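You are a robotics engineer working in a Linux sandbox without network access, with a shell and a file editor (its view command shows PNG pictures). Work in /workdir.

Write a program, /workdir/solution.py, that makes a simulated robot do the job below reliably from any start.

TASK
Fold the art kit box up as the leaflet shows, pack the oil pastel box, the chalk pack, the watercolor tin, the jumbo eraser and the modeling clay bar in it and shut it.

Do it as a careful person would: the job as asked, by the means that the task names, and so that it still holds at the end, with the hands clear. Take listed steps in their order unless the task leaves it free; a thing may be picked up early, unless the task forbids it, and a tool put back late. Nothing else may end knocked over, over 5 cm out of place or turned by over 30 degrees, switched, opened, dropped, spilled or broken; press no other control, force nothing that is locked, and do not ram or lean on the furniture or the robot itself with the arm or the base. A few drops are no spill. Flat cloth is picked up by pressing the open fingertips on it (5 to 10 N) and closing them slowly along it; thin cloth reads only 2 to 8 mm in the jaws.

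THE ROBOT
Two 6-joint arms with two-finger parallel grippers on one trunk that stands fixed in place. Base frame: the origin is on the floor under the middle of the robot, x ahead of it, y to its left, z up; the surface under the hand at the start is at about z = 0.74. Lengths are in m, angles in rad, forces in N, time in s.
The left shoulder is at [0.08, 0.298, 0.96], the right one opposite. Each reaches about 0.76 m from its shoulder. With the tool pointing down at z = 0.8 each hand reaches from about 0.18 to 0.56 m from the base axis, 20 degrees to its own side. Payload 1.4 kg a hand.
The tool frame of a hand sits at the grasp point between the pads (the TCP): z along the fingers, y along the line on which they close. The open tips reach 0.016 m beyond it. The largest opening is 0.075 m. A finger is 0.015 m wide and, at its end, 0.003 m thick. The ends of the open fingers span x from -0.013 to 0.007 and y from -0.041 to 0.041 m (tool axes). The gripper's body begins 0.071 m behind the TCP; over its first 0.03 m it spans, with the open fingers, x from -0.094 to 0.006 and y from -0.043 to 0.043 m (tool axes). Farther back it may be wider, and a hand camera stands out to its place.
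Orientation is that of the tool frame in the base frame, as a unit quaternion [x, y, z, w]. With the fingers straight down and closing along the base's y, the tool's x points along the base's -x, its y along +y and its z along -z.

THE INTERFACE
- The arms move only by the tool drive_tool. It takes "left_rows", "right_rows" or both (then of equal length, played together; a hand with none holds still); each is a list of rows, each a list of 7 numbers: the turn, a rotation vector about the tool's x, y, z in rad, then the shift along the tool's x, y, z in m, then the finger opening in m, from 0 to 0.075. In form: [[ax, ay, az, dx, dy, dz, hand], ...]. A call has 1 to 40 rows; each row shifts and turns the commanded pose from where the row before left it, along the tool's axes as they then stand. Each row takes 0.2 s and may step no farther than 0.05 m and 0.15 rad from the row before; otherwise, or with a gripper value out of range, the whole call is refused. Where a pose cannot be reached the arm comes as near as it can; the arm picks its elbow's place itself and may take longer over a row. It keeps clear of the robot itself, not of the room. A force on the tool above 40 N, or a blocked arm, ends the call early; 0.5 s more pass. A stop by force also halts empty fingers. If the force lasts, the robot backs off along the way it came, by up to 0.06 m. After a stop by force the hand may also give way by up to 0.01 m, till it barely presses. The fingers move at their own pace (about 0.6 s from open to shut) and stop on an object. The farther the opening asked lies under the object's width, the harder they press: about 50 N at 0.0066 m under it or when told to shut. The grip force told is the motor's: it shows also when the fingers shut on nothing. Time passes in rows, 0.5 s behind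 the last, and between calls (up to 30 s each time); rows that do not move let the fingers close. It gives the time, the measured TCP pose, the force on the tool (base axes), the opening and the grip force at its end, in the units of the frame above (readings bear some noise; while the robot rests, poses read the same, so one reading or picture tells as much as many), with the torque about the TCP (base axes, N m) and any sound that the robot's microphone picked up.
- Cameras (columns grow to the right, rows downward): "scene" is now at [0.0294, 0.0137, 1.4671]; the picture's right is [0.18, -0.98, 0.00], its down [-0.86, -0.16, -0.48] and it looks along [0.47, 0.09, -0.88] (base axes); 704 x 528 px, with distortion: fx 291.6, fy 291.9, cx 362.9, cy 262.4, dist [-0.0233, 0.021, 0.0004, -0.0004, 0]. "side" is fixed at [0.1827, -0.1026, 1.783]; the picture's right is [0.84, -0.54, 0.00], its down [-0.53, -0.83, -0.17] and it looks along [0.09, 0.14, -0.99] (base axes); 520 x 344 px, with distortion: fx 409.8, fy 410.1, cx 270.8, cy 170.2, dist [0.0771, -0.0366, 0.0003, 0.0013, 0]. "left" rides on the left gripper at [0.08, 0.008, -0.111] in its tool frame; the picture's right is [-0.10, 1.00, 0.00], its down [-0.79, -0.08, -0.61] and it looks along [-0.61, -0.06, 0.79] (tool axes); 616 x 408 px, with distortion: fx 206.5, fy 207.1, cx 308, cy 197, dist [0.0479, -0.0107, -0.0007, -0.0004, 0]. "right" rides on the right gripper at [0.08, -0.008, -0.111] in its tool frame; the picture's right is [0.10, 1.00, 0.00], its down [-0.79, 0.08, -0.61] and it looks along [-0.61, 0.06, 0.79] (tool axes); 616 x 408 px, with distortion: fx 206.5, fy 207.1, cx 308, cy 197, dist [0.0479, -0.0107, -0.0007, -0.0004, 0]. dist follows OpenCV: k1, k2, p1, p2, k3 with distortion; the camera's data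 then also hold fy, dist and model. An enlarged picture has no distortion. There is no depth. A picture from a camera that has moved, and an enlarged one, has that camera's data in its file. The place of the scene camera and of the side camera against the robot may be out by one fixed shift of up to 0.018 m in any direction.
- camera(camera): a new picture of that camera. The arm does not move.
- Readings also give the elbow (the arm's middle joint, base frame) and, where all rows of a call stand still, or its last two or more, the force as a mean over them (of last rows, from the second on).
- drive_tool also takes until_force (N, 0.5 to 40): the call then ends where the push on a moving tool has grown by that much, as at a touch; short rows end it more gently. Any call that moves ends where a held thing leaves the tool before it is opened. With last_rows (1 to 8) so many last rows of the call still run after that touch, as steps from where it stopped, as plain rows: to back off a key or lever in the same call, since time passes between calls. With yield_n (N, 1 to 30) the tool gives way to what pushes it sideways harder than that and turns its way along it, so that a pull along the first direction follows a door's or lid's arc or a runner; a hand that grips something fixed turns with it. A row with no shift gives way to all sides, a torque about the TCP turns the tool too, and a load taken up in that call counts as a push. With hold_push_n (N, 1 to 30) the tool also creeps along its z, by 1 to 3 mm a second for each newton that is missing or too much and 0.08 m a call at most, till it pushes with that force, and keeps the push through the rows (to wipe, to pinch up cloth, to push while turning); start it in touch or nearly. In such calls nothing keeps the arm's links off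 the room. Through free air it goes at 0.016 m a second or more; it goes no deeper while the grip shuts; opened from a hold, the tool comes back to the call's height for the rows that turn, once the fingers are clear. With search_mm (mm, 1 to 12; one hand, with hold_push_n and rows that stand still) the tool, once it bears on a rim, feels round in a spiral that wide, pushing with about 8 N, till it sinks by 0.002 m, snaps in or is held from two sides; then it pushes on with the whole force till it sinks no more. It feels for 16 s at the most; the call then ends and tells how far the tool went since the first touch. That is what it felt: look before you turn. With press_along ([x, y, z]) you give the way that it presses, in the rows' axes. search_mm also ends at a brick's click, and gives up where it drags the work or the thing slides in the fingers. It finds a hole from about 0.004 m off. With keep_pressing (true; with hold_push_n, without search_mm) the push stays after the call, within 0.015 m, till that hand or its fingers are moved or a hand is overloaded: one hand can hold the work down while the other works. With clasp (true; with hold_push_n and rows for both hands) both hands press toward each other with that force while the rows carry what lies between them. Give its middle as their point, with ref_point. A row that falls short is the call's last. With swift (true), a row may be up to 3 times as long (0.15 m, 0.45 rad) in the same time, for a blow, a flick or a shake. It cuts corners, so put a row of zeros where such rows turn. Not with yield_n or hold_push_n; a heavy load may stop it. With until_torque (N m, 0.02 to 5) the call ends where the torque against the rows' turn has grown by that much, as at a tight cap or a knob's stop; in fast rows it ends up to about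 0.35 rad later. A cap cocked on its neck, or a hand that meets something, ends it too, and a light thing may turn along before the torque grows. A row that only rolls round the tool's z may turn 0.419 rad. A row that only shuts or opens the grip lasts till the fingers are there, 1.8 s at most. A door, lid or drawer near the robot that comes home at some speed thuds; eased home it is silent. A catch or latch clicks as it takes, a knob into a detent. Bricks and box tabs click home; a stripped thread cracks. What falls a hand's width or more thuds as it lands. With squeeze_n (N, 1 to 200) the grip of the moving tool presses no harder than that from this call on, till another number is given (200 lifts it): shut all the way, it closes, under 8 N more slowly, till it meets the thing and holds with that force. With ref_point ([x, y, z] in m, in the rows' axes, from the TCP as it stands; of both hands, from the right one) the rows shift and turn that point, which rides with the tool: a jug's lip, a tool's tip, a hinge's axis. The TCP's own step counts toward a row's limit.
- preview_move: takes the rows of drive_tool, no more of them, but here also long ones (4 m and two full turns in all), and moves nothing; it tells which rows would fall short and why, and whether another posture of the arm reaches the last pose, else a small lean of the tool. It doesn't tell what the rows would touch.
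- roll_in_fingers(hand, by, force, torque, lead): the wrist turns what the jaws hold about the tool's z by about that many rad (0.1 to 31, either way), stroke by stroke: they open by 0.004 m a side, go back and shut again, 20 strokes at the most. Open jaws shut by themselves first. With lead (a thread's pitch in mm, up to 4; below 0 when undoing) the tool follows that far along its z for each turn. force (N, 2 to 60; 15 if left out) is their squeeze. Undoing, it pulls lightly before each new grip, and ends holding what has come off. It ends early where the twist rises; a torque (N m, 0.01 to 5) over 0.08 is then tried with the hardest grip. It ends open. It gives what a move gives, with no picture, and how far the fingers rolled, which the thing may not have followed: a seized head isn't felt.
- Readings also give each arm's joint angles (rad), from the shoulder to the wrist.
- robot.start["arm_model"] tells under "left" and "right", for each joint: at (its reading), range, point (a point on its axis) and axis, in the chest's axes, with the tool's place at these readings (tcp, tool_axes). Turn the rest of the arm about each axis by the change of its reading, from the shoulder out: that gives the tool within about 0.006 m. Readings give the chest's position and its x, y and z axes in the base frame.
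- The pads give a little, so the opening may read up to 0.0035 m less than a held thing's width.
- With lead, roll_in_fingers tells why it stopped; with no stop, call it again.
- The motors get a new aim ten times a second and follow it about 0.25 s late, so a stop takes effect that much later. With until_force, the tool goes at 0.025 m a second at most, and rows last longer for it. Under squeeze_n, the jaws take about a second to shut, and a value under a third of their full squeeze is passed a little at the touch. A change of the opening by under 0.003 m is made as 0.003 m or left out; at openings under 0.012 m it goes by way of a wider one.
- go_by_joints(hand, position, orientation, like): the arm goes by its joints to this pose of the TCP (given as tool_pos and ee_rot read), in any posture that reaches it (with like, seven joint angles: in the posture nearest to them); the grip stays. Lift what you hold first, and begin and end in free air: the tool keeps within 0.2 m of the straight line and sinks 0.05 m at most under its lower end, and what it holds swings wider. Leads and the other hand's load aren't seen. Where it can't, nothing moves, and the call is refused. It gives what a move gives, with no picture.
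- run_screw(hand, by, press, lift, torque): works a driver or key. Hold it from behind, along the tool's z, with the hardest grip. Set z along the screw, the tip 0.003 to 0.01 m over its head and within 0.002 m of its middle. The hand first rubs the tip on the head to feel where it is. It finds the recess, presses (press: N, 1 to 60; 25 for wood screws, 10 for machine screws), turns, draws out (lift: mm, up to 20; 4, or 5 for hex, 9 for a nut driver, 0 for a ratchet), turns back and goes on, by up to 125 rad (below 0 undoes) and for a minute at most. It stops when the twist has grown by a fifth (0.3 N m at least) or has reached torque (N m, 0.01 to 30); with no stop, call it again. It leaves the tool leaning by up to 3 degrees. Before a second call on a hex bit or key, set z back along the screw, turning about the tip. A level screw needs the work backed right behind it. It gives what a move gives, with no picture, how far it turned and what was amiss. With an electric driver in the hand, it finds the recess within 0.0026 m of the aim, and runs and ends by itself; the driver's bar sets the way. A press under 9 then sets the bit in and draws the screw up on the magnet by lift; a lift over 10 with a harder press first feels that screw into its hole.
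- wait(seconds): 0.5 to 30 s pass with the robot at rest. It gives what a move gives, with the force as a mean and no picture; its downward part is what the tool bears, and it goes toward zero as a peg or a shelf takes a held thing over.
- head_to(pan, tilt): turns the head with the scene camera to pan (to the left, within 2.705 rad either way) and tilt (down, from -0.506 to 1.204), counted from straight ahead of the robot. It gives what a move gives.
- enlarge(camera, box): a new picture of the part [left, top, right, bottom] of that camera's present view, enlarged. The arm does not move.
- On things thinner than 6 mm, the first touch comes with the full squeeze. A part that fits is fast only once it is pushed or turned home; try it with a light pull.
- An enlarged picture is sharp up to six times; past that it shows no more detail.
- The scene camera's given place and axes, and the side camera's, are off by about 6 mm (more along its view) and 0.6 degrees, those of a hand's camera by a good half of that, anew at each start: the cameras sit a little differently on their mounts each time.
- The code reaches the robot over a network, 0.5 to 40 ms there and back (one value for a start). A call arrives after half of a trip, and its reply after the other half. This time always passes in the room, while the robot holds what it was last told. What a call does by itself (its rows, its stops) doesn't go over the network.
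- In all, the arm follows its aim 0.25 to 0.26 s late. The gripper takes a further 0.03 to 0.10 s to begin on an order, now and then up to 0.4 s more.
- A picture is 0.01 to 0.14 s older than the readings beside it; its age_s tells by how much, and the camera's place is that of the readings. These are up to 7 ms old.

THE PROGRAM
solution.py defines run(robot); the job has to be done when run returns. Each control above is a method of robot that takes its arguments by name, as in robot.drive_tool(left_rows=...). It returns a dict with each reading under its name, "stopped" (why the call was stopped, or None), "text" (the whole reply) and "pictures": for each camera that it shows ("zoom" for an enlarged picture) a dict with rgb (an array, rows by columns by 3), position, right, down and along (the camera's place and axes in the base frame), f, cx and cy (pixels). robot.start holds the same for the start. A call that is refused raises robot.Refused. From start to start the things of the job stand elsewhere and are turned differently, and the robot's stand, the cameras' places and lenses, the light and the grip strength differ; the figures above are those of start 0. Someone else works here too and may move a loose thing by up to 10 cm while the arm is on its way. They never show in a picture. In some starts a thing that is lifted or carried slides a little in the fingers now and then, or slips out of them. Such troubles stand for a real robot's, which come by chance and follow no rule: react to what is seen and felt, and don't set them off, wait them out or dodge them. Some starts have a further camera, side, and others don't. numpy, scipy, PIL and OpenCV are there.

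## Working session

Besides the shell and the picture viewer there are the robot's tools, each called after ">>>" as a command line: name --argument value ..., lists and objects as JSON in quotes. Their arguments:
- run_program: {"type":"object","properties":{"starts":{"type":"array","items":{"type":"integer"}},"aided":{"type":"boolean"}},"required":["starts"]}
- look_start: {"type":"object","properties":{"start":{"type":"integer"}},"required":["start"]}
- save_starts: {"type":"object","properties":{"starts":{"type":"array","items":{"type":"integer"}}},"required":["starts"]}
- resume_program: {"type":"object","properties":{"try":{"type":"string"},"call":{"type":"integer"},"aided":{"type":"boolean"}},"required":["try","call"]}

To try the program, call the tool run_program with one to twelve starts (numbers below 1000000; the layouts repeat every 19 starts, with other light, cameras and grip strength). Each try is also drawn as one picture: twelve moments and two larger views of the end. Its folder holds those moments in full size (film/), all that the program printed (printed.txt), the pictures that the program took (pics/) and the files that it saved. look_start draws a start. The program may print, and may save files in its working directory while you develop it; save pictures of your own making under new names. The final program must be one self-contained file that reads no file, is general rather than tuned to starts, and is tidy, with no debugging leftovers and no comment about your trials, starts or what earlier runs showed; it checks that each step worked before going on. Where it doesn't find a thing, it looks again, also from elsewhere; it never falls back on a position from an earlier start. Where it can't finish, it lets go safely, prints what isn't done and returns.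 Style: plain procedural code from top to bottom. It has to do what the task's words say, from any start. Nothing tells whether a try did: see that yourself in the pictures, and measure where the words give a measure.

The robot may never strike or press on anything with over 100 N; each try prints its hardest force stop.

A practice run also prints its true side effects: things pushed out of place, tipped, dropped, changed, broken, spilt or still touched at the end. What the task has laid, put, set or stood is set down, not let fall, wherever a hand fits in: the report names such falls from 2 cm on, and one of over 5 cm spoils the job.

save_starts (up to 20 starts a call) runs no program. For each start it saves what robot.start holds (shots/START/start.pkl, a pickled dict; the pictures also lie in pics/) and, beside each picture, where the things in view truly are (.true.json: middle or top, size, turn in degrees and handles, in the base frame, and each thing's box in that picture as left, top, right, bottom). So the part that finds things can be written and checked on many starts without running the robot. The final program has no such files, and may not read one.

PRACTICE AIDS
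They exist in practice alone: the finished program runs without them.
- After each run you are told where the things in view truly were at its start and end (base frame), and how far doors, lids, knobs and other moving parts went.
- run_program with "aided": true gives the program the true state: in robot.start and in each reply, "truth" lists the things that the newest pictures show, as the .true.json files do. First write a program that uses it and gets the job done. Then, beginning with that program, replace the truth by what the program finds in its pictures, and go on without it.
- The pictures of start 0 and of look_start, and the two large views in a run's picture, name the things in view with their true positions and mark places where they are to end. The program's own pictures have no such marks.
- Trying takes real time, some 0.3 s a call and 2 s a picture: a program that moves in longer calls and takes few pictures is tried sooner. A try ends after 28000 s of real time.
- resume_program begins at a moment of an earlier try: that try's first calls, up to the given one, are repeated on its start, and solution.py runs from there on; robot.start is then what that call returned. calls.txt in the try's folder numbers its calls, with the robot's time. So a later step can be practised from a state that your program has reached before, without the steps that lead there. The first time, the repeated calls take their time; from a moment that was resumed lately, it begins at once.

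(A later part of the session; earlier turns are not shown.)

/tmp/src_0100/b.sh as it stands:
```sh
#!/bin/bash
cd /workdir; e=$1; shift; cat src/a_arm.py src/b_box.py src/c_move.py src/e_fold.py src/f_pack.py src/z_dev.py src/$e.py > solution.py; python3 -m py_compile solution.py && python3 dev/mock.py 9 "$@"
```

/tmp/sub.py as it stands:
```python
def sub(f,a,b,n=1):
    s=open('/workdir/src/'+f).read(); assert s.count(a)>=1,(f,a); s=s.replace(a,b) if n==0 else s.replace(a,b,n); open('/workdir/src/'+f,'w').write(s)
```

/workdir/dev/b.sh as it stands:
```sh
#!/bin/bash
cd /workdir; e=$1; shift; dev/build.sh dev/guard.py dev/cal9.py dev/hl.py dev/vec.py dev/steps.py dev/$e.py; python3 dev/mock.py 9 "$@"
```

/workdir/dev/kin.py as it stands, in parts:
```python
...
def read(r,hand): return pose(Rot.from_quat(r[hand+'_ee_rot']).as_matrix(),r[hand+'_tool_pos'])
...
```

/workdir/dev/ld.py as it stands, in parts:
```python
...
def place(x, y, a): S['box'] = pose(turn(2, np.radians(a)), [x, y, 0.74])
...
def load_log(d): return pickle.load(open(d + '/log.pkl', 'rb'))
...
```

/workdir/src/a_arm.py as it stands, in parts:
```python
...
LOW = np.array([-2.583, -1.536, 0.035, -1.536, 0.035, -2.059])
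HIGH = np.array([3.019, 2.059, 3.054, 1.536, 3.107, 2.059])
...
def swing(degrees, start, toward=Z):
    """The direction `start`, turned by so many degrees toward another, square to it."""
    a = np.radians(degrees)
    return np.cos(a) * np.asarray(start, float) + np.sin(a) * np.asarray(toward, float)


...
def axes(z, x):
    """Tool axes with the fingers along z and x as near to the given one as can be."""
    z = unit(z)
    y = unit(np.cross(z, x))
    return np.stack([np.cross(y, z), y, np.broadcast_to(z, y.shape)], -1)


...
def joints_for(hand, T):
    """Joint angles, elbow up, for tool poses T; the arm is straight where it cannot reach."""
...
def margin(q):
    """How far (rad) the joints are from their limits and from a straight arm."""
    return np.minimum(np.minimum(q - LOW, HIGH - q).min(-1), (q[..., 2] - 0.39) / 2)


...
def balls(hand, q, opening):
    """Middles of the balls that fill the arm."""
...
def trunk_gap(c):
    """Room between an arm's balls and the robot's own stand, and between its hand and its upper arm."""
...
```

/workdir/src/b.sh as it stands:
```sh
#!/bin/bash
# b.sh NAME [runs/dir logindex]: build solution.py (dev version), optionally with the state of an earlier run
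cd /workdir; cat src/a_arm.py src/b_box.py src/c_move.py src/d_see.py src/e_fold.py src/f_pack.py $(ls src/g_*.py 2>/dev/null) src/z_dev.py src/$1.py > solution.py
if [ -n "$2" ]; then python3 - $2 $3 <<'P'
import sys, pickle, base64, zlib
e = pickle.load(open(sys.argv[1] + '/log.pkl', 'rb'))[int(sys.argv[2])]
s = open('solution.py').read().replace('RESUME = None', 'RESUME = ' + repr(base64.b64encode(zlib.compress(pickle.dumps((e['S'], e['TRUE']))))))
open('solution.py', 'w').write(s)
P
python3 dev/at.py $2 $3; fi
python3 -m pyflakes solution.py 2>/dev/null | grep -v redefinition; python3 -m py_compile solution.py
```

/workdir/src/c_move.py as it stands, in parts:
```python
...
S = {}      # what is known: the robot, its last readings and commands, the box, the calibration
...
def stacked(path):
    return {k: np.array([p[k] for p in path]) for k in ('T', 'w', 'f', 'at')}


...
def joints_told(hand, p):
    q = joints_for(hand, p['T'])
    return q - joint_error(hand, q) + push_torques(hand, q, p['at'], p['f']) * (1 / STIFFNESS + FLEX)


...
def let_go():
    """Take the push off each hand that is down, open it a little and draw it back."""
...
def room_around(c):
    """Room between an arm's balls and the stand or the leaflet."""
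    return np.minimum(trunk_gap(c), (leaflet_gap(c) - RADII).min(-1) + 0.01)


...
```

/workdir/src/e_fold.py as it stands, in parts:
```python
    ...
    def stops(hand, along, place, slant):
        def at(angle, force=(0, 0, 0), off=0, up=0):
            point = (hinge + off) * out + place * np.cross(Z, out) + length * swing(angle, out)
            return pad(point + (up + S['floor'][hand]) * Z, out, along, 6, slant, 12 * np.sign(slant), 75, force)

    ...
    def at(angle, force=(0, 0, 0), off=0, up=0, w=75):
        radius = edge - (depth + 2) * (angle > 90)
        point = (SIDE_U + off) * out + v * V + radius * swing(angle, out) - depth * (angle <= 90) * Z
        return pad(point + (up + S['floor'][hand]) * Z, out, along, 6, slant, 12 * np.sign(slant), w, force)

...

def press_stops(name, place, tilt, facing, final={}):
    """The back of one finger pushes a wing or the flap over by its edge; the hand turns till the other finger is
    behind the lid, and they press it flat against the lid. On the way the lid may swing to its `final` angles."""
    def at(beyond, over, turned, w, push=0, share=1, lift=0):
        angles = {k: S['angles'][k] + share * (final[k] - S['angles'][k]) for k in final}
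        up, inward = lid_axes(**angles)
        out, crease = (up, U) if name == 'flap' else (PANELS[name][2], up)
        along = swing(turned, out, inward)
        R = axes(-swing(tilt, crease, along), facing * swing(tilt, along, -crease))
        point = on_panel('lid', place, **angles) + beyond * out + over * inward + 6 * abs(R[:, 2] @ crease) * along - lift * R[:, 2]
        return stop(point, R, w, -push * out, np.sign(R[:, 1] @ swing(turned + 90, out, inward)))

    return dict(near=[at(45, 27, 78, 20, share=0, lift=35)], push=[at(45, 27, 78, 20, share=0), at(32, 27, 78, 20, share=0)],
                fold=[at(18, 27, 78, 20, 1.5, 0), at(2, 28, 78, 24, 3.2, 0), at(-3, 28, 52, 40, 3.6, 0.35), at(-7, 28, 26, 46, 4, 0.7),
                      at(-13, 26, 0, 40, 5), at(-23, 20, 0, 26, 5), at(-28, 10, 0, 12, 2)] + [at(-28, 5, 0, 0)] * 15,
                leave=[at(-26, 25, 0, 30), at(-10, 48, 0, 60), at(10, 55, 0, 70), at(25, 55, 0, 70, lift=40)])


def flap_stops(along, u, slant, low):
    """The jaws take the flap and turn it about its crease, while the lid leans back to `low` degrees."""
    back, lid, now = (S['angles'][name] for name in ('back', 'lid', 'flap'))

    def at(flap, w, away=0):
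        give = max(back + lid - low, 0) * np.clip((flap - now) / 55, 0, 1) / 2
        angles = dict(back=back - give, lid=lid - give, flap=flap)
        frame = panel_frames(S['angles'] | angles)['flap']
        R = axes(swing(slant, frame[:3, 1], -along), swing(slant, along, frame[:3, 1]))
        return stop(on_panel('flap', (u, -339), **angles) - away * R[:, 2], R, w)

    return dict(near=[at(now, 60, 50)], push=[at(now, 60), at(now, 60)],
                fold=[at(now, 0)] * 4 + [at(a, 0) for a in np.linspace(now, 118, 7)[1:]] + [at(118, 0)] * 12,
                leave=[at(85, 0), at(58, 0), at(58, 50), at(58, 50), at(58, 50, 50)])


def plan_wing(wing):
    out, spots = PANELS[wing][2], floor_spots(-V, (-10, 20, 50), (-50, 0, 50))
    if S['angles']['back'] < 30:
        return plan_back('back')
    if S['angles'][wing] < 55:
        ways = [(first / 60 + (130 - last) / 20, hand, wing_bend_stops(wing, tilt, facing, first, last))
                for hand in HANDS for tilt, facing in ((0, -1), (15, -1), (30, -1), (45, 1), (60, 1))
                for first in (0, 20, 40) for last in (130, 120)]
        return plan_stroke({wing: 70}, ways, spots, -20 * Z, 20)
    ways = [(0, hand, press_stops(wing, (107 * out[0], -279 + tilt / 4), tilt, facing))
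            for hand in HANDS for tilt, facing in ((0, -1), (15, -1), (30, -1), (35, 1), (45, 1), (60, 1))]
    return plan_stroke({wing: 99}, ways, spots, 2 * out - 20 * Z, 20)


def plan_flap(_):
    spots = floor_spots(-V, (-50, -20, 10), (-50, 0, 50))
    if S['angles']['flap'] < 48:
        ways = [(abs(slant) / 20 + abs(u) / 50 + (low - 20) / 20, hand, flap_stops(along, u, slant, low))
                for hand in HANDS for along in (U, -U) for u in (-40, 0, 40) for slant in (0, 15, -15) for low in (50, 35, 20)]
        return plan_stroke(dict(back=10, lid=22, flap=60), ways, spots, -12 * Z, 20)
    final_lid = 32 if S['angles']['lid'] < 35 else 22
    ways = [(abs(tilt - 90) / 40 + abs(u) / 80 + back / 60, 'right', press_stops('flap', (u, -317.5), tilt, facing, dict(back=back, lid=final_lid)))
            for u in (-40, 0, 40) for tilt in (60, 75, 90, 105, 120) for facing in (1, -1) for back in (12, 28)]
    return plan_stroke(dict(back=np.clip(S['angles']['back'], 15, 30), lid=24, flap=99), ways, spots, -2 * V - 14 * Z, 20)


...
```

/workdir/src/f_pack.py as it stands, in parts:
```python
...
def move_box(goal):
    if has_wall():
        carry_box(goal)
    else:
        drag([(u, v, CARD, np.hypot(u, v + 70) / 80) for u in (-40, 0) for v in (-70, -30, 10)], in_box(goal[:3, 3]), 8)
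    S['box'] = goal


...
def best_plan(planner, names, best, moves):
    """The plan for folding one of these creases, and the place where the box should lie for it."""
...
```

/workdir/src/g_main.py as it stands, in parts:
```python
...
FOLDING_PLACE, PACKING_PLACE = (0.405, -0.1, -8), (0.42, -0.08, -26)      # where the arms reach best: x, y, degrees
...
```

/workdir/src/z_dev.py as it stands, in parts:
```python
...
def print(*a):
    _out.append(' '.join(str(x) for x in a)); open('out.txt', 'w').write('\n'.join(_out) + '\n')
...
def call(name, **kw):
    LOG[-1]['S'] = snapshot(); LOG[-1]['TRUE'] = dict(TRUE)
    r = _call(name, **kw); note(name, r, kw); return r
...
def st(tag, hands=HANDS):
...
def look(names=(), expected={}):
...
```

```bash
cd /workdir && cat src/f_pack.py src/z_dev.py; cat /tmp/t26.py; cat dev/ld.py dev/o.sh dev/oo.sh
```

```text
# ---------------------------------------------------------------- sliding things over the table

def drag(spots, shift, push):
    """Press the shut fingers on one of these spots and draw what lies under them along by `shift` (box frame)."""
    ways, cloud = [], box_cloud(S['angles'])
    for hand in HANDS:
        options = holds(hand, spots, -push * Z, cloud)
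        for k in range(0, len(options['cost']), len(options['cost']) // 120 + 1):
            spot, R = options['spot'][k] + S['floor'][hand] * Z, options['R'][k]
            pull = push * (0.4 * unit(shift) - Z)
            ways.append((options['cost'][k], hand, dict(
                near=[stop(spot + 14 * Z, R)], land=[stop(spot + z * Z, R) for z in (9, 6.5, 4, 1.5, -1)],
                pull=[stop(spot, R, force=-push * Z), stop(spot, R, force=pull), stop(spot + shift, R, force=pull)],
                leave=[stop(spot + shift, R, force=-push * Z), stop(spot + shift, R), stop(spot + shift + 15 * Z, R)])))
    _, hand, way, _ = reachable(ways)[0]
    print('plan drag', hand, ints(in_box(carry(way['near'][0]['T'], TIP))), ints(shift), (S['box'][:3, :3].T @ way['near'][0]['T'][:3, [0, 2]]).T.round(2).tolist())
    travel({hand: way['near'][0], OTHER[hand]: parked(OTHER[hand])})
    move(hand, *way['land'], *way['pull'], *way['leave'], step=8); st('dragged', [hand])


def carry_box(goal):
    """Take the box by a side wall and slide it to this place."""
    shifts = [between(S['box'], goal, t) @ np.linalg.inv(S['box']) for t in np.linspace(0, 1.08, 6)]

    def stops(hand, side, along, v, slant):
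        point = on_panel(side, ((SIDE_U + 29) * (1 if side == 'far' else -1), v)) + S['floor'][hand] * Z
        grip = stop(point, axes(swing(slant, -Z, -along), swing(slant, along, -Z)))
        way = [dict(grip, T=shift @ grip['T']) for shift in shifts]
        return dict(near=[raised(grip, 45, 40)], take=[raised(grip, 0, 40)] + [grip] * 4, slide=way,
                    leave=[raised(way[-1], 0, 30)] * 3 + [raised(way[-1], 45, 30)])

    def with_lid(cost, hand, stops, c):
        ends = np.array([c[0, 1], carry(np.linalg.inv(shifts[-1]), c[0, -2])])
        return cost + 200 * max(0.015 - (lid.query(ends)[0] - RADII).min(), 0)

    lid = box_cloud(S['angles'], names=('lid', 'flap', 'far wing', 'near wing'))
    ways = reachable([(abs(slant - 10) / 20 + abs(v) / 40, hand, stops(hand, side, along, v, slant))
                      for side in ('far', 'near') if S['angles'][side] > 70 for hand in HANDS
                      for along in (V, -V) for v in (-20, 0, 20) for slant in (-10, 0, 10, 20, 30)])
    _, hand, way, _ = min(ways, key=lambda way: with_lid(*way))
    print('plan carry', hand, ints(in_box(carry(way['near'][0]['T'], TIP))))
    travel({hand: way['near'][0], OTHER[hand]: parked(OTHER[hand])})
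    move(hand, *way['take'], *way['slide'], *way['leave'], step=15); st('left')


def has_wall():
    return max(S['angles']['far'], S['angles']['near']) > 70


def move_box(goal):
    if has_wall():
        carry_box(goal)
    else:
        drag([(u, v, CARD, np.hypot(u, v + 70) / 80) for u in (-40, 0) for v in (-70, -30, 10)], in_box(goal[:3, 3]), 8)
    S['box'] = goal


def place_costs(places, best):
    """How unfit these places (x, y, degrees) are for the box: off the best one, or too near the other things."""
    boxes = pose(turn(2, np.radians(places[:, 2])), places * [1, 1, 0] + TABLE * Z)
    rim = carry(frames_for(angle_row())[RIM_PANEL], RIM)[::3]
    points = carry(boxes[:, None], rim / 1000)
    costs = np.linalg.norm((places - best) / [0.025, 0.04, 10], axis=1) + 200 * np.maximum(0.015 - leaflet_gap(points).min(1), 0)
    if S['supplies']:
        mat = np.concatenate([carry(T, grid(span(0.07, 0.02), span(0.02, 0.02), [0])) for T in S['supplies'].values()])
        gaps = cKDTree(mat[:, :2]).query(points[:, rim[:, 2] < 40, :2], distance_upper_bound=0.05)[0].min(1)
        costs += 200 * np.maximum((0.03 if S['angles']['top'] < 25 else 0.015) - gaps, 0) + 15 * (gaps < 0.01)
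    return boxes, costs


def best_plan(planner, names, best, moves):
    """The plan for folding one of these creases, and the place where the box should lie for it."""
    here = S['box']
    now = np.array([*here[:2, 3], np.degrees(np.arctan2(here[1, 0], here[0, 0]))])
    places = np.r_[[now], grid(np.arange(max(0.33, S['first x'] - 0.09), 0.47, 0.0125), np.arange(-0.26, -0.06, 0.02),
                               np.arange(-36, 13, 4.) if has_wall() else now[2:])]
    boxes, costs = place_costs(places, best)
    costs[1:] += (1.5 if has_wall() else 5) + 2 * moves + whim(len(costs) - 1) - S['failures']
    found, tried = (np.inf,), []
    for k in np.argsort(costs):
        if costs[k] + 1.5 > found[0] or len(tried) >= (10 if found[0] < np.inf else 40):
            break
        if k == 0 or all(np.abs((places[k] - other) / [0.02, 0.03, 7]).max() > 1 for other in tried):
            tried.append(places[k])
            S['box'] = boxes[k]
            for name in names:
                with suppress(Trouble):
                    plan = planner(name)
                    found = min(found, (costs[k] + plan['cost'], plan, boxes[k] if k else None), key=lambda f: f[0])
                    if plan['cost'] < 2.5:
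                        break
    S['box'] = here
    if len(found) == 1:
        raise NoPosture('no posture found')
    return found[1:]


# ---------------------------------------------------------------- packing

MAT = 5.0
# Length, width and height; hue and its leeway; range of saturation; the squeeze that it takes; its place and way in the box.
SUPPLIES = {
    'chalk pack': dict(size=(85, 44, 21), hue=(130, 45), saturation=(0.12, 1), squeeze=12, slot=(38, -15), way=U),
    'watercolor tin': dict(size=(100, 40, 17), hue=(222, 22), saturation=(0.24, 1), squeeze=12, slot=(36, 38), way=U),
    'modeling clay bar': dict(size=(75, 28, 20), hue=(32, 24), saturation=(0.42, 1), squeeze=6, slot=(22, -62), way=U),
    'oil pastel box': dict(size=(90, 50, 18), hue=(288, 48), saturation=(0.15, 1), squeeze=12, slot=(-58, -28), way=V),
    'jumbo eraser': dict(size=(62, 26, 18), hue=(352, 30), saturation=(0.1, 0.66), squeeze=6, slot=(-56, 45), way=U)}


def likeness(view, name):
    """How much each pixel looks like a thing's colour, or like white print or glare on it."""
    def disc(mm):
        return cv2.getStructuringElement(cv2.MORPH_ELLIPSE, (int(mm * view['scale']) | 1,) * 2)

    hue, saturation, value = cv2.split(cv2.cvtColor(view['rgb'].astype(np.float32), cv2.COLOR_RGB2HSV))
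    (middle, leeway), (least, most) = SUPPLIES[name]['hue'], SUPPLIES[name]['saturation']
    like = np.prod(np.clip([3 - 3 * np.abs((hue - middle + 180) % 360 - 180) / leeway, (saturation - least) / 0.1,
                            (most - saturation) / 0.1 + 1, (saturation * value - 12) / 12], 0, 1), 0)
    like = cv2.morphologyEx(like, cv2.MORPH_OPEN, disc(1.5))
    pale = np.clip((value * (1 - saturation) - 150) / 60, 0, 0.7)
    return cv2.morphologyEx(np.maximum(like, np.minimum(pale, cv2.dilate(like, disc(12)))), cv2.MORPH_CLOSE, disc(15))


def spot_supply(view, name, around, reach):
    """The pose (x along its length) of this thing near a point of the room, or None: a patch of its colour
    and shape, with white print on it and nothing gaudy around it."""
    half = np.array(SUPPLIES[name]['size']) / 2000
    origin = pose(np.eye(3), [*around[:2], TABLE + MAT / 1000 + half[2]])
    like, white, gaudy = likeness(view, name), view['rgb'].min(2).astype(float), np.ptp(view['rgb'], axis=2).astype(float)
    sharp = cv2.GaussianBlur(like, (0, 0), 1.2 * view['scale'])
    ends, sides = (grid([-1, 1], [-0.7, -0.25, 0.25, 0.7])[:, k] for k in ([0, 1], [1, 0]))

    def ring(mm, level):
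        return np.c_[np.r_[ends, sides] * half[:2] + mm / 1000 * np.trunc(np.r_[ends, sides]), np.full(16, level * half[2])]

    def seen(image, rows, *points):
        spots = pixels(view, carry(slid(origin, rows)[:, None], np.concatenate(points)), view['eye'])
        return np.where(((spots > 0) & (spots < image.shape[::-1])).all(-1), sample(image, spots), 0.4)

    def fit(rows):
        like = seen(sharp, rows, ring(-9, 1), ring(-2.5, 1), ring(2.5, 1), ring(2.5, -1)).reshape(-1, 4, 4, 4)
        steps = like[:, :2].mean((1, 3)) - like[:, 2:].min(1).mean(2)
        return (steps.mean(1) + np.minimum(steps.min(1), 0.5)) / 1.5

    places = span(1000 * reach, 5)
    rows = grid(places, places, [0])
    plan = seen(sharp, rows, [half * Z]).reshape(len(places), -1)
    blobs = gaussian_filter(plan, 95 * half[0]) - 0.7 * gaussian_filter(plan, 190 * half[0])
    rows = rows[np.argsort(-(blobs * (blobs == maximum_filter(blobs, 7))).ravel())[:7]]
    for steps in (grid(span(12, 6), span(12, 6), span(84, 12)), *[k * grid(*[span(2, 1)] * 3) for k in (3, 2, 1)]):
        rows = np.array([best_of(row + steps, fit) for row in rows])
    lettering = np.diff(np.percentile(seen(white, rows, grid(span(0.8, 0.1), span(0.8, 0.2), [1]) * half), [30, 92], 1), axis=0)[0]
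    beside = seen(gaudy, rows, ring(5, 1), ring(5, -1)).reshape(-1, 2, 4, 4).min(1).mean(2).max(1)
    merits = fit(rows) - np.maximum(50 - lettering, 0) / 150 - np.maximum(beside - 45, 0) / 100 - np.hypot(*rows.T[:2]) / 2500
    k = merits.argmax()
    S['fit'] = merits[k]; S['features'] = np.array([fit(rows)[k], lettering[k], 0, beside[k]])
    return slid(origin, rows[k]) if merits[k] > 0.55 else None


def find_supplies(names, elsewhere):
    """Look for these things with the head's camera and, if need be, with the left hand's from several sides."""
    def search(view, around, reach):
        for name in set(names) - set(found):
            T = spot_supply(view, name, S['supplies'][name][:3, 3] if name in S['supplies'] else around, reach)
            found.update({} if T is None else {name: T})

    found, around = {}, np.array([0.42, 0.2, TABLE])
    search(take_view('scene', around + grid([-0.27, 0.3], [-0.45, 0.3], [0])), around, 0.32)
    if len(found) >= 2:
        around = np.median([T[:3, 3] for T in found.values()], 0)
    for x in (0.22, 0.4, 0.6) * elsewhere:
        if len(found) < len(names):
            area = grid([x - 0.06, x, x + 0.06], around[1] + span(0.1, 0.05), [TABLE])
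            tips = grid([0.25, 0.33, 0.41, 0.49], [around[1], around[1] + 0.08], [TABLE + 0.15])
            travel({'left': view_stops('left', tips, area, 1)[0]})
            search(take_view('left', np.r_[area - 0.06 * (U + V), area + 0.06 * (U + V)]), area.mean(0), 0.2)
    S['supplies'].update(found)
    return found


def lies_in_box(name):
    length, width, _ = SUPPLIES[name]['size']
    corners = in_box(carry(S['supplies'][name], grid([-length, length], [-width, width], [0]) / 2000))
    return np.all(np.abs(corners[:, :2]) < [SIDE_U + 2, FRONT_V + 2])


def packing_stops(hand, name, middle, length, slot, slant, lean):
    """Take a thing (its middle's place under it, the way of its length) across its width and set it on its slot."""
    width = SUPPLIES[name]['size'][1]

    def at(foot, along, w, up=0, leaning=0, press=0):
        down = swing(leaning, swing(slant, -Z, -along), np.cross(Z, along))
        low = 4 + abs(np.sin(np.radians(leaning))) * width / 2
        return stop(foot + (low + up + S['floor'][hand]) * Z, axes(down, swing(slant, along, -Z)), w, -press * Z)

    place, wide = np.array([*SUPPLIES[name]['slot'], CARD]), min(width + 22, 75)
    over = [at(middle, length, 0, 66), at(place, slot, 0, 66)]
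    q = np.linspace(*[joints_for(hand, p['T']) for p in over], 12)[1:-1]
    across = [dict(over[0], T=pose(turn(2, np.arctan2(*T[1::-1, 1]) - np.arctan2(*over[0]['T'][1::-1, 1]))
                                   @ over[0]['T'][:3, :3], [*T[:2, 3], over[0]['T'][2, 3]])) for T in tool_at(hand, q)]
    return dict(near=[at(middle, length, 75, 45, lean)], down=[at(middle, length, wide, 30, lean), at(middle, length, wide, 0, lean)],
                grip=[at(middle, length, 0, 0, lean)], lift=[at(middle, length, 0, 15, lean), over[0]],
                across=across + over[1:], lower=[at(place, slot, 0, 8)], land=[at(place, slot, 0, -2), at(place, slot, 0, -2, press=2)],
                leave=[at(place, slot, width + 5, -1)] * 4 + [at(place, slot, width + 5, 25), at(place, slot, width + 5, 66)])


def packing_way(name):
    """The hand and its way for packing a thing; an awkward one only when drawing the thing nearer has failed."""
    T = np.linalg.inv(S['box']) @ S['supplies'][name]
    middle = T[:3, 3] * [1000, 1000, 0] + MAT * Z
    leans = np.degrees(np.arcsin(span(10, 5) / SUPPLIES[name]['size'][1]))
    cost, hand, way, _ = reachable([(slant / 30 + abs(lean) / 5 + (hand == 'right'), hand,
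                                     packing_stops(hand, name, middle, a * T[:3, 0], b * SUPPLIES[name]['way'], slant, lean))
                                    for hand in HANDS for a in (1, -1) for b in (1, -1) for slant in (0, 10, 20, 28)
                                    for lean in leans])[0]
    print('way', name, hand, round(cost, 1))
    if cost > 2.5 + 2 * S['failures']:
        raise NoPosture(f'the {name} is hard to reach')
    return hand, way


def pack(name):
    """Go over a thing, look at it closely, take it and set it in the box."""
    hand, way = packing_way(name)
    for _ in range(3):
        if distance(S['aim'][hand]['T'], way['near'][0]['T'])[0] > 0.01:
            travel({hand: way['near'][0], OTHER[hand]: parked(OTHER[hand])})
        before = S['supplies'][name]
        T = spot_supply(take_view(hand, carry(before, grid([-0.08, 0.07], [-0.1, 0.1], [0]))), name, before[:3, 3], 0.13)
        if T is None and name not in S['missed']:
            S['missed'].add(name)
            raise Trouble(f'the {name} is not where it was')
        if T is None:
            break
        S['supplies'][name] = T
        print('seen', name, ints(1000 * (T - before)[:2, 3]), item_error(name))
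        hand, way = packing_way(name)
        if np.all(np.array(distance(S['aim'][hand]['T'], way['near'][0]['T'])) < [0.02, 0.25]):
            break
    print('plan', name, hand, (S['box'][:3, :3].T @ way['land'][0]['T'][:3, [0, 2]]).T.round(2).tolist())
    move(hand, *way['near'], *way['down'], step=10); st('down', [hand])
    move(hand, *way['grip'], rest=7, squeeze_n=SUPPLIES[name]['squeeze']); st('grip', [hand])
    if abs(1000 * S['reading'][hand + '_gripper_width'] - SUPPLIES[name]['size'][1]) > 10:
        raise Trouble(f'no hold on the {name}')
    move(hand, *way['lift'], *way['across'], *way['lower'], holding=True, step=20); st('over', [hand])
    move(hand, *way['land'], holding=True, step=3); st('land', [hand])
    if S['reading'][hand + '_gripper_width'] < 0.012:
        raise Trouble(f'the {name} has slipped out')
    move(hand, *way['leave'], step=12, squeeze_n=200)
    S['supplies'][name] = S['box'] @ pose(axes(Z, SUPPLIES[name]['way']), np.array([*SUPPLIES[name]['slot'], CARD]) / 1000)
    S['packed'].add(name)


def draw_in(name):
    """Draw a thing that lies too far off, or too near the stand, toward the middle of the left hand's reach."""
    T = S['supplies'][name]
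    way = T[:3, 1] * np.sign(T[0, 1] * (0.4 - T[0, 3])) @ S['box'][:3, :3]
    top = in_box(T[:3, 3]) * [1, 1, 0] + (MAT + SUPPLIES[name]['size'][2]) * Z
    drag([(*(top + d * SUPPLIES[name]['size'][1] * way), d) for d in (0, 0.25)],
         np.clip(1300 * abs(T[0, 3] - 0.4) - 150, 60, 140) * way, 6)

# ================================================================ DEV ONLY
import pickle, time, copy, base64, zlib
RESUME = None
np.set_printoptions(precision=3, suppress=True, linewidth=200)
LOG = []; _out = []
def print(*a):
    _out.append(' '.join(str(x) for x in a)); open('out.txt', 'w').write('\n'.join(_out) + '\n')
NAMES = {'left side': 'far', 'right side': 'near', 'left front ear': 'far front', 'right front ear': 'near front', 'left back ear': 'far back',
         'right back ear': 'near back', 'front wall': 'front', 'wall top': 'top', 'inner wall': 'inner', 'back wall': 'back', 'lid': 'lid',
         'left lid wing': 'far wing', 'right lid wing': 'near wing', 'lid flap': 'flap'}
TRUTH = {}; TRUE = {n: 0 for n in NAMES.values()}
def note(name, r, kw):
    for t in r.get('truth') or []:
        n = t['name'].replace('art kit box ', ''); TRUTH[n] = t
        if n in NAMES and not S.get('mock'): TRUE[NAMES[n]] = t['now']
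    LOG.append(dict(real=time.time(), name=name, kw=kw, told={h: T.copy() for h, T in S.get('told', {}).items()}, r={k: v for k, v in r.items() if k != 'pictures'}))
    odd = [l for l in r.get('text', '').split('\n') if any(w in l for w in ('sound', 'click', 'thud', 'heard', 'out of reach', 'left the tool'))]
    if odd and name != 'start': print('   !', len(LOG) - 1, [l[:150] for l in odd])
_call = call
def snapshot(): return copy.deepcopy({k: v for k, v in S.items() if k not in ('robot', 'reading', 'scene', 'side', 'spy')})
def call(name, **kw):
    LOG[-1]['S'] = snapshot(); LOG[-1]['TRUE'] = dict(TRUE)
    r = _call(name, **kw); note(name, r, kw); return r
VIEWS = []
_take_view = take_view
def take_view(camera, points):
    v = _take_view(camera, points); r = LOG[-1]['r']
    VIEWS.append(dict({k: x for k, x in v.items() if k not in ('light', 'rgb')}, png=cv2.imencode('.png', v['rgb'])[1], log=len(LOG) - 1))
    return v
def true_box():
    if 'mockbox' in S: return S['mockbox']
    t = TRUTH['art kit box']; a = [np.radians(t['yaw'] - 180)]
    T = {t['name'].replace('art kit box ', ''): t for t in LOG[-1]['r'].get('truth') or []}
    if 'right side' in T: a.append(np.arctan2(-T['right side']['axis'][0], T['right side']['axis'][1]))
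    if 'front wall' in T: a.append(np.arctan2(T['front wall']['axis'][1], T['front wall']['axis'][0]))
    return pose(turn(2, np.angle(np.exp(1j * np.array(a)).sum())), [*t['centre'][:2], 0.74])
def true_look(cam='side'):
    call('camera', camera=cam); S['box'] = true_box(); S['angles'] = dict(TRUE)
def felt(h):
    q = joints_for(h, read_pose(h)); tau = STIFFNESS * (joints_for(h, S['told'][h]) - q - LAG * S['slip'][h])
    pts, ax, T = chain(h, q); J = np.cross(ax, carry(T, S['aim'][h]['at']) - pts); W = 1 / (STIFFNESS * LAG)
    return S['box'][:3, :3].T @ np.linalg.lstsq(J * W[:, None], tau * W, rcond=None)[0]
def ints(a): return '[' + ' '.join(f'{x:.0f}' for x in a) + ']'
def st(tag, hands=HANDS):
    r = S['reading']; s = f"{len(LOG)-1} {tag}"
    for h in hands:
        d = S['aim'][h]; c = in_box(carry(d['T'], d['at']))
        if np.abs(c[:2]).max() < 380 and c[2] < 180 or len(hands) == 1:
            s += f" |{h[0]} {ints(fingertip(h))} e{ints(fingertip(h) - c)} F{ints(felt(h))} w{r[h + '_gripper_width'] * 1000:.0f}"
    T = {t['name'].replace('art kit box ', ''): t for t in LOG[-1]['r'].get('truth') or []}; b = T.get('art kit box')
    if b and hands: s += f" |box {ints(in_box(b['centre']))} {b['yaw'] - 180:.0f} {b['tilt']}"
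    seen = S.setdefault('seen', {}); ch = {n: a for n, a in TRUE.items() if abs(a - seen.get(n, 0)) > 0.9}; seen.update(ch)
    print(s, ' '.join(f"{n.replace(' ', '_')}={a:.0f}" for n, a in ch.items()))
def bp():
    P = true_box(); return f"box {P[0,3]:.3f} {P[1,3]:.3f} {np.degrees(np.arctan2(P[1,0], P[0,0])):.0f} " + ' '.join(f"{n.replace(' ', '_')}={a:.0f}" for n, a in TRUE.items() if abs(a) > 0.9)
def resync(h):
    start_from_reading(h); C = S['told'][h]
    call('go_by_joints', hand=h, position=C[:3, 3].tolist(), orientation=Rotation.from_matrix(C[:3, :3]).as_quat().tolist(), like=np.insert(joints_for(h, C), 2, 0).tolist())
def dev_begin(robot):
    note('start', robot.start, {})
    if RESUME:
        state, true = pickle.loads(zlib.decompress(base64.b64decode(RESUME))); S.update(dict(match=0.8, failures=0, missed=set(), skew=dict.fromkeys(HANDS, np.eye(4)), dice=np.random.default_rng(0)) | state, robot=robot); TRUE.update(true); call('wait', seconds=0.5) if 0 else None
        S['reading'] = robot.start if 'left_tool_pos' in robot.start else robot.wait(seconds=0.5)
    else: begin(robot)
def project(p, P):
    d = np.asarray(P, float) - p['position']; z = d @ p['along']; x = d @ p['right'] / z; y = d @ p['down'] / z
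    return np.stack([p['cx'] + p['f'] * x, p['cy'] + p.get('fy', p['f']) * y], -1)
def zoom(cam, P=(0, 0, 20), half=0.2):
    p = S.get(cam) if cam == 'side' or cam == 'scene' else None
    p = S[cam] = p or call('camera', camera=cam)['pictures'][cam]; P = in_room(P); u, v = project(p, P)
    w = half * p['f'] / ((P - p['position']) @ p['along']); H, W = p['rgb'].shape[:2]; h = w * H / W
    u = np.clip(u, w, W - w); v = np.clip(v, h, H - h)
    return call('enlarge', camera=cam, box=[int(u - w), int(v - h), int(u + w), int(v + h)])
def run(robot):
    dev_begin(robot)
    try: main()
    except Trouble as e: print('TROUBLE', len(LOG) - 1, e)
    except Exception:
        import traceback; print('CRASH', traceback.format_exc()[-900:])
    save(); print('end t', S['reading']['time'])
    if TRUTH: print(bp(), where())
def where():
    return {n.split()[-2]: ints(np.array(t['centre'][:2]) * 1000) for n, t in TRUTH.items() if n in SUPPLIES or n in ('art kit box', 'supplies mat')}
def item_error(name):
    if name not in TRUTH: return ''
    t = TRUTH[name]; T = S['supplies'][name]; g = S['box'][:2, 3] - true_box()[:2, 3]
    return f"err {ints(1000 * (T[:2, 3] - t['centre'][:2] - g))} {(np.degrees(np.arctan2(T[1, 0], T[0, 0])) - t['yaw'] + 90) % 180 - 90:.0f}"
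_look = look
def look(names=(), expected={}):
    t0 = time.time(); old = dict(S['angles']); oldbox = S['box']; n = len(VIEWS)
    try: _look(names, expected)
    except Trouble:
        if not TRUTH: raise
        print('LOOK FAILED')
    LOOKS.append(dict(views=(n, len(VIEWS)), old=old, names=names, expected=expected, oldbox=oldbox, box=S['box'], angles=dict(S['angles']), true=dict(TRUE), truebox=true_box() if TRUTH else None, gauge=S.get('gauge')))
    B = S['box']; s = f"look {len(LOOKS) - 1} @{len(LOG) - 1} m{S.get('match', 0):.2f} {B[0,3]:.3f} {B[1,3]:.3f} {np.degrees(np.arctan2(B[1,0], B[0,0])):.0f} "
    s += ' '.join(f"{n.replace(' ', '_')}={a:.0f}" + (f"({TRUE[n]:.0f})" if TRUTH else '') for n, a in S['angles'].items() if n != 'floor' and (abs(a - old[n]) > 5 or n in expected or TRUTH and abs(a - TRUE[n]) > 5))
    if TRUTH:
        d = np.linalg.inv(S['gauge'] @ true_box()) @ B; s += f" | err {ints(d[:2, 3] * 1000)} {np.degrees(d[1, 0]):.1f}"
        if CRUTCH:
            bad = {n: a for n, a in TRUE.items() if abs(a - S['angles'][n]) > CRUTCH}; S['angles'].update(bad)
            if bad or np.abs(d[:2, 3]).max() > 0.008: s += ' CRUTCH'; S['box'] = S['gauge'] @ true_box()
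    print(s)
LOOKS = []; CRUTCH = 0
_calibrate = calibrate
def calibrate():
    _calibrate(); x = S['dev']; print('calibrated t', S['reading']['time'], 'scene', x[3:9].round(1), 'leaflet', S['leaflet'][:2, 3], round(S['leaflet width'], 2), round(np.degrees(S['leaflet'][1, 0])))
    if TRUTH:
        S['gauge'] = S['box'] @ np.linalg.inv(true_box()); print(where(), 'gauge', ints(1000 * (S['box'] - true_box())[:2, 3]))
_find = find_supplies
def find_supplies(names, elsewhere):
    found = _find(names, elsewhere); print('found', len(LOG) - 1, {n.split()[-2]: ints(1000 * T[:2, 3]) + item_error(n) for n, T in found.items()}, 'missing', set(names) - set(found)); return found
def save():
    LOG[-1]['S'] = snapshot(); LOG[-1]['TRUE'] = dict(TRUE)
    for n, x in (('log', LOG), ('views', VIEWS), ('looks', LOOKS)): pickle.dump(x, open(n + '.pkl', 'wb'))
exec(open('/workdir/dev/ld.py').read())
L=load_log('runs/095_start9'); S.update(L[4]['S']); S['failures']=0; S['angles']|={'near wing':70}
def show(f,n):
    try:
        plan=f(n); B=S['box']; T=plan['stops']['fold'][-1]['T']; return f"{plan['cost']:.1f} {plan['hand'][0]} {(B[:3,:3].T@T[:3,[0,2]]).T.round(1).tolist()}"
    except Trouble as e: return '--'
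A=dict(S['angles'])
for pl in ((0.411,-0.084,-25),(0.42,-0.08,-26),(0.435,-0.075,-26),(0.435,-0.075,-18),(0.42,-0.08,-18),(0.44,-0.1,-22)):
    place(*pl); S['angles']=dict(A); s=show(plan_wing,'near wing'); S['angles']['far wing']=70; s+=' | '+show(plan_wing,'far wing')
    S['angles']=A|dict(back=3,lid=21,flap=58); s+=' | '+show(plan_flap,'flap');  S['angles']=A|dict(back=50,lid=50,flap=98); s+=' | '+show(plan_flap,'flap'); print(pl,s)
# load the src files with a start-9 calibration, for offline planning
import sys, numpy as np
exec(''.join(open(f'/workdir/src/{n}.py').read() for n in ('a_arm', 'b_box', 'c_move', 'd_see', 'e_fold', 'f_pack', 'g_main')))
np.set_printoptions(precision=2, suppress=True, linewidth=200)
def ints(a): return '[' + ' '.join(f'{x:.0f}' for x in a) + ']'
S['offset'] = {h: np.zeros(6) for h in HANDS}
S['sag'] = {h: np.radians([0, 0.1, 0.1, 0.5, 0, 0]) for h in HANDS}
S['packed'] = set(); S['supplies'] = {}; S['leaflet'] = pose(np.eye(3), [0.9, 0, 0.74]); S['leaflet width'] = 0.4
S['failures'] = 0; S['dice'] = np.random.default_rng(0)
S['floor'] = {'left': 0, 'right': 0}
def place(x, y, a): S['box'] = pose(turn(2, np.radians(a)), [x, y, 0.74])
DONE = {'far': 90, 'near': 90, 'far front': 90, 'near front': 90, 'far back': 83, 'near back': 83, 'front': 90, 'top': 82, 'inner': 98}
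S['angles'] = {n: 0 for n in PANELS} | DONE
import pickle, time, copy, glob
def load_views(d):
    V = pickle.load(open(d + '/views.pkl', 'rb'))
    for v in V:
        v['rgb'] = cv2.imdecode(v['png'], 1); v['light'] = np.log(v['rgb'].mean(2, dtype=np.float32) + 20)
    return V
def load_log(d): return pickle.load(open(d + '/log.pkl', 'rb'))
def drawn(v, box, row, eye, w=None):
    fr = frames_for(row); seen = np.flatnonzero(np.any(rim_in_sight(box, fr, eye, np.arange(len(RIM))), 0)); sp, ways = rim_pixels(v, box, fr, eye, seen)
    c = contrast(v, sp, ways, 2); ok = in_picture(v, sp); im = cv2.resize(v['rgb'], None, fx=2, fy=2, interpolation=cv2.INTER_CUBIC)
    for p, k in zip(sp[ok], c[ok]): cv2.circle(im, (int(p[0] * 2), int(p[1] * 2)), 2, (0, 255, 0) if k > 0.3 else (255, 0, 0), -1)
    return im
sys.path.insert(0, '/workdir/dev'); from viz import montage
#!/bin/bash
cd /workdir; d=$(ls -dt runs/*|head -1); echo $d; cut -c1-${1:-230} $d/out.txt
#!/bin/bash
# oo.sh N: the outputs of the last N runs, in short
cd /workdir; for d in $(ls -dt runs/*|head -$1); do echo $d $(ls -l --time-style=full-iso $d/out.txt | awk '{print substr($7,1,8)}'); cut -c1-${3:-220} $d/out.txt | grep -v "${2:-^$}"; done
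```

```bash
cd /workdir && cat > /tmp/p1.py <<'E'
exec(open('/tmp/sub.py').read())
sub('e_fold.py', "def press_stops(name, place, tilt, facing, final={}):", "def press_stops(name, place, tilt, facing, first, final={}):")
sub('e_fold.py', """        along = swing(turned, out, inward)
        R = axes(-swing(tilt, crease, along)""", """        if turned > first:
            turned, w = first, np.interp(first, [26, 52, 78], [46, 40, 22])
        along = swing(turned, out, inward)
        R = axes(-swing(tilt, crease, along)""")
sub('e_fold.py', """def flap_stops(along""", """def first_turns(name):
    \"\"\"How far the hand may be turned where it meets this panel, with costs: the less that is bent, the more it takes.\"\"\"
    return [(max(3 * (95 - S['angles'][name]) - first, 0) / 15 + first / 200, first) for first in (78, 60, 40, 10)]


def flap_stops(along""")
sub('e_fold.py', """    ways = [(0, hand, press_stops(wing, (107 * out[0], -279 + tilt / 4), tilt, facing))
            for hand in HANDS for tilt, facing in ((0, -1), (15, -1), (30, -1), (35, 1), (45, 1), (60, 1))]""",
"""    ways = [(cost, hand, press_stops(wing, (107 * out[0], -279 + tilt / 4), tilt, facing, first))
            for hand in HANDS for tilt, facing in ((0, -1), (15, -1), (30, -1), (35, 1), (45, 1), (60, 1))
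            for cost, first in first_turns(wing)]""")
sub('e_fold.py', """    ways = [(abs(tilt - 90) / 40 + abs(u) / 80 + back / 60, 'right', press_stops('flap', (u, -317.5), tilt, facing, dict(back=back, lid=final_lid)))
            for u in (-40, 0, 40) for tilt in (60, 75, 90, 105, 120) for facing in (1, -1) for back in (12, 28)]""",
"""    ways = [(cost + abs(tilt - 90) / 40 + abs(u) / 80 + back / 60, 'right',
             press_stops('flap', (u, -317.5), tilt, facing, first, dict(back=back, lid=final_lid)))
            for u in (-40, 0, 40) for tilt in (60, 75, 90, 105, 120) for facing in (1, -1) for back in (12, 28)
            for cost, first in first_turns('flap')]""")
E
cat /tmp/sub.py; cd src && python3 /tmp/p1.py; cd .. && time python3 /tmp/t26.py
```

```text
def sub(f,a,b,n=1):
    s=open('/workdir/src/'+f).read(); assert s.count(a)>=1,(f,a); s=s.replace(a,b) if n==0 else s.replace(a,b,n); open('/workdir/src/'+f,'w').write(s)
(0.411, -0.084, -25) -- | 1.5 r [[-1.0, -0.0, 0.0], [0.0, 0.5, -0.9]] | 3.4 r [[-1.0, -0.0, 0.0], [-0.0, 0.7, -0.7]] | --
(0.42, -0.08, -26) 2.4 r [[0.9, -0.2, 0.4], [0.5, 0.4, -0.8]] | 1.5 r [[-1.0, 0.0, 0.0], [0.0, 0.5, -0.9]] | 3.5 r [[-1.0, -0.0, 0.0], [-0.0, 0.7, -0.7]] | --
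(0.435, -0.075, -26) 2.0 r [[0.9, -0.2, 0.4], [0.5, 0.4, -0.8]] | 1.7 r [[-1.0, 0.0, 0.0], [0.0, 0.5, -0.9]] | 3.5 r [[-1.0, -0.0, 0.0], [-0.0, 0.7, -0.7]] | --
(0.435, -0.075, -18) 4.1 r [[-0.8, 0.3, -0.5], [0.6, 0.4, -0.7]] | 2.4 r [[-1.0, 0.0, 0.0], [-0.0, 0.5, -0.9]] | 3.5 r [[-1.0, -0.0, 0.0], [-0.0, 0.7, -0.7]] | --
(0.42, -0.08, -18) 5.0 r [[-0.8, 0.3, -0.5], [0.6, 0.4, -0.7]] | 1.8 r [[-1.0, 0.0, 0.0], [-0.0, 0.5, -0.9]] | 3.5 r [[-1.0, -0.0, 0.0], [-0.0, 0.7, -0.7]] | --
(0.44, -0.1, -22) 4.6 r [[-0.8, 0.3, -0.5], [0.6, 0.4, -0.7]] | 2.2 r [[-1.0, -0.0, 0.0], [0.0, 0.5, -0.9]] | 3.6 r [[-1.0, -0.0, 0.0], [-0.0, 0.7, -0.7]] | --
real	0m38.326s
user	0m34.704s
sys	0m3.774s
```

```bash
cd /workdir && cat > /tmp/t27.py <<'E'
exec(open('/workdir/dev/ld.py').read())
L=load_log('runs/095_start9'); S.update(L[4]['S']); S['failures']=0; S['angles']|={'near wing':98}
A=dict(S['angles']); place(0.42,-0.08,-26)
def why(stops, hand='right'):
    names=[f'{k}{i}' for k,v in stops.items() for i in range(len(v))]
    p = stacked([p for stage in stops.values() for p in stage]); q = np.array([joints_for(hand, p['T']), joints_told(hand, p)])
    m=margin(q).min(0); c=balls(hand,q,p['w']); g=np.minimum(room_around(c[0]),trunk_gap(c[1]))
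    k=m.argmin(); lim=np.minimum(q[0,k]-LOW,HIGH-q[0,k])
    return m.min(), f"m {m.min():.2f} at {names[k]} j{lim.argmin()+1} q3 {q[0,k,2]:.2f} gap {g.min():.3f} at {names[g.argmin()]}"
for st_ in (dict(back=50,lid=50,flap=98), dict(back=42,lid=27,flap=80),dict(back=3,lid=21,flap=58)):
  S['angles']=A|st_; print(st_)
  for first in (78,10):
    R=sorted([(*why(press_stops('flap',(u,-317.5),tilt,facing,first,dict(back=back,lid=22))),u,tilt,facing,back) for u in (-40,0,40) for tilt in (60,75,90,105,120) for facing in (1,-1) for back in (12,28)],key=lambda r:-r[0])
    for r in R[:3]: print('  ',first,r[1:])
E
python3 /tmp/t27.py
```

```text
{'back': 50, 'lid': 50, 'flap': 98}
   78 ('m -1.44 at near0 j4 q3 0.24 gap 0.015 at fold6', 40, 105, 1, 12)
   78 ('m -1.44 at near0 j4 q3 0.24 gap 0.066 at leave3', 40, 105, 1, 28)
   78 ('m -1.44 at near0 j4 q3 0.24 gap -0.007 at fold6', 40, 120, 1, 12)
   10 ('m -0.21 at near0 j4 q3 0.85 gap -0.007 at fold6', 40, 120, 1, 12)
   10 ('m -0.21 at near0 j4 q3 0.85 gap 0.047 at leave3', 40, 120, 1, 28)
   10 ('m -0.23 at near0 j4 q3 0.97 gap -0.009 at fold6', 0, 120, 1, 12)
{'back': 42, 'lid': 27, 'flap': 80}
   78 ('m -0.55 at near0 j4 q3 1.05 gap -0.007 at fold6', 40, 120, 1, 12)
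   78 ('m -0.55 at near0 j4 q3 1.05 gap 0.047 at leave3', 40, 120, 1, 28)
   78 ('m -0.58 at near0 j4 q3 1.18 gap -0.009 at fold6', 0, 120, 1, 12)
   10 ('m 0.42 at fold6 j3 q3 2.63 gap 0.047 at leave3', 40, 120, 1, 28)
   10 ('m 0.34 at fold6 j3 q3 2.71 gap -0.007 at fold6', 40, 120, 1, 12)
   10 ('m 0.30 at fold6 j3 q3 2.75 gap 0.019 at leave3', 0, 120, 1, 28)
{'back': 3, 'lid': 21, 'flap': 58}
   78 ('m 0.57 at leave3 j4 q3 2.09 gap 0.066 at leave3', 40, 105, 1, 28)
   78 ('m 0.52 at leave3 j4 q3 2.21 gap 0.032 at push0', 0, 105, 1, 28)
   78 ('m 0.51 at leave3 j4 q3 2.11 gap 0.015 at fold6', 40, 105, 1, 12)
   10 ('m 0.46 at near0 j4 q3 2.01 gap -0.005 at fold1', 40, 105, 1, 12)
   10 ('m 0.46 at near0 j4 q3 2.01 gap -0.005 at fold1', 40, 105, 1, 28)
   10 ('m 0.42 at fold2 j3 q3 2.63 gap -0.024 at fold1', 40, 120, 1, 28)
```

```bash
cd /workdir && cat > /tmp/p1.py <<'E'
exec(open('/tmp/sub.py').read())
sub('e_fold.py', """    return dict(near=[at(45, 27, 78, 20, share=0, lift=35)], push=[at(45, 27, 78, 20, share=0), at(32, 27, 78, 20, share=0)],""",
"""    clear = 24 + first / 4
    return dict(near=[at(clear, 27, 78, 20, share=0, lift=0.45 * first)], push=[at(clear, 27, 78, 20, share=0)],""")
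E
cd src && python3 /tmp/p1.py; cd .. && python3 /tmp/t27.py | head -7
cat > src/x12.py <<'E'
def once(planner, name):
    plan, goal = best_plan(planner, [name], PACKING_PLACE, 0)
    if goal is not None:
        print('move'); move_box(goal); look(('back', 'lid')); plan = planner(name)
    print('==', S['reading']['time'], name, plan['after'])
    try: plan['action'](**plan)
    except Trouble as t: print('trouble', t); let_go()
    look(list(plan['after']) + ['back', 'lid'], plan['after'])
def main():
    S['angles'] |= {'back': 42, 'lid': 20, 'near wing': 69}
    look(('back', 'lid', 'near wing'))
    S['stepwise'] = True
    once(plan_wing, 'near wing')
    S['stepwise'] = False
    once(plan_flap, 'flap')
    S['stepwise'] = True
    once(plan_flap, 'flap')
    if S['angles']['flap'] > 88 and S['angles']['near wing'] > 84:
        once(plan_shut, 'lid')
        call('wait', seconds=20); call('camera', camera='scene'); st('end', [])
CRUTCH = 0
E
src/b.sh x12 runs/091_start9 74
```

```text
{'back': 50, 'lid': 50, 'flap': 98}
   78 ('m -1.44 at near0 j4 q3 0.24 gap 0.015 at fold6', 40, 105, 1, 12)
   78 ('m -1.44 at near0 j4 q3 0.24 gap 0.066 at leave3', 40, 105, 1, 28)
   78 ('m -1.44 at near0 j4 q3 0.24 gap -0.007 at fold6', 40, 120, 1, 12)
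   10 ('m 0.05 at near0 j4 q3 1.17 gap -0.007 at fold6', 40, 120, 1, 12)
   10 ('m 0.05 at near0 j4 q3 1.17 gap 0.047 at leave3', 40, 120, 1, 28)
   10 ('m 0.02 at near0 j4 q3 1.27 gap -0.009 at fold6', 0, 120, 1, 12)
log 74 enlarge None -> call ['533', '750.0', 's', 'enlarge']
```

>>> resume_program --try "runs/091_start9" --call 533 --aided true

```text
start 9: the program ran to its end; ended at 886 s after 93 calls; force stops 0; side effects: none; picture: runs/096_start9/film.png
truly, at the start (base frame, m): art kit box middle [0.394, -0.123, 0.741], turned 172.0 degrees; oil pastel box middle [0.494, 0.243, 0.754], turned -76.0 degrees; art kit box inside top [0.394, -0.125, 0.743], turned 172.0 degrees; chalk pack middle [0.416, 0.239, 0.755], turned -80.0 degrees; watercolor tin middle [0.347, 0.213, 0.753], turned -76.0 degrees; jumbo eraser middle [0.281, 0.212, 0.754], turned -80.0 degrees; modeling clay bar middle [0.227, 0.188, 0.755], turned -76.0 degrees; art kit box right side middle [0.257, -0.105, 0.741], turned to 0.0 degrees (shut 90.0, open 0.0); art kit box right front ear middle [0.273, 0.012, 0.741], turned to -0.0 degrees (shut 90.0, open 0.0); art kit box front wall middle [0.41, -0.006, 0.741], turned to -0.0 degrees (shut 90.0, open 0.0); art kit box wall top middle [0.414, 0.024, 0.741], turned to -0.0 degrees (shut 90.0, open 0.0); supplies mat middle [0.366, 0.223, 0.742], turned -78.0 degrees; art kit box right back ear middle [0.242, -0.221, 0.741], turned to 0.0 degrees (shut 90.0, open 0.0); art kit box inner wall middle [0.418, 0.053, 0.741], turned to -0.0 degrees (shut 90.0, open 0.0); art kit box back wall middle [0.378, -0.24, 0.741], turned to -0.0 degrees (shut 90.0, open 0.0); art kit box left front ear middle [0.546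, -0.025, 0.741], turned to -0.0 degrees (shut 90.0, open 0.0)
truly, at the end (base frame, m): art kit box middle [0.416, -0.079, 0.741], turned 148.0 degrees; oil pastel box middle [0.494, 0.243, 0.754], turned -76.0 degrees; art kit box inside top [0.415, -0.081, 0.743], turned 148.0 degrees; chalk pack middle [0.416, 0.239, 0.755], turned -80.0 degrees; watercolor tin middle [0.347, 0.213, 0.753], turned -76.0 degrees; jumbo eraser middle [0.281, 0.212, 0.754], turned -80.0 degrees; modeling clay bar middle [0.227, 0.188, 0.755], turned -76.0 degrees; art kit box lid flap middle [0.272, -0.314, 0.86], turned to 97.9 degrees (shut 90.0, open 0.0); art kit box left lid wing middle [0.396, -0.312, 0.816], turned to 97.5 degrees (shut 90.0, open 0.0); supplies mat middle [0.366, 0.223, 0.742], turned -78.0 degrees; art kit box lid middle [0.302, -0.264, 0.797], turned to 22.1 degrees (shut 90.0, open 0.0); art kit box right front ear middle [0.392, 0.039, 0.768], turned to 89.6 degrees (shut 90.0, open 0.0); art kit box right lid wing middle [0.208, -0.198, 0.815], turned to 65.5 degrees (shut 90.0, open 0.0); art kit box wall top middle [0.463, -0.004, 0.795], turned to 80.9 degrees (shut 90.0, open 0.0); art kit box left back ear middle [0.438, -0.201, 0.768], turned to 82.7 degrees (shut 90.0, open 0.0); art kit box right side middle [0.321, -0.021, 0.768], turned to 89.4 degrees (shut 90.0, open 0.0)
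truly, parts that move: art kit box right side turns from 90 (shut) to 0 (open) degrees: 0 at the start, 0 to 89.5 on the way, 89.4 at the end; art kit box right front ear turns from 90 (shut) to 0 (open) degrees: -0 at the start, -0 to 89.6 on the way, 89.6 at the end; art kit box front wall turns from 90 (shut) to 0 (open) degrees: -0 at the start, -0 to 89.5 on the way, 89.5 at the end; art kit box wall top turns from 90 (shut) to 0 (open) degrees: -0 at the start, -0 to 80.9 on the way, 80.9 at the end; art kit box right back ear turns from 90 (shut) to 0 (open) degrees: 0 at the start, 0 to 85.9 on the way, 84.3 at the end; art kit box inner wall turns from 90 (shut) to 0 (open) degrees: -0 at the start, -0 to 98.4 on the way, 98.2 at the end; art kit box back wall turns from 90 (shut) to 0 (open) degrees: -0 at the start, -0 to 41.9 on the way, 10 at the end; art kit box left front ear turns from 90 (shut) to 0 (open) degrees: -0 at the start, -0 to -0 on the way, -0 at the end
```

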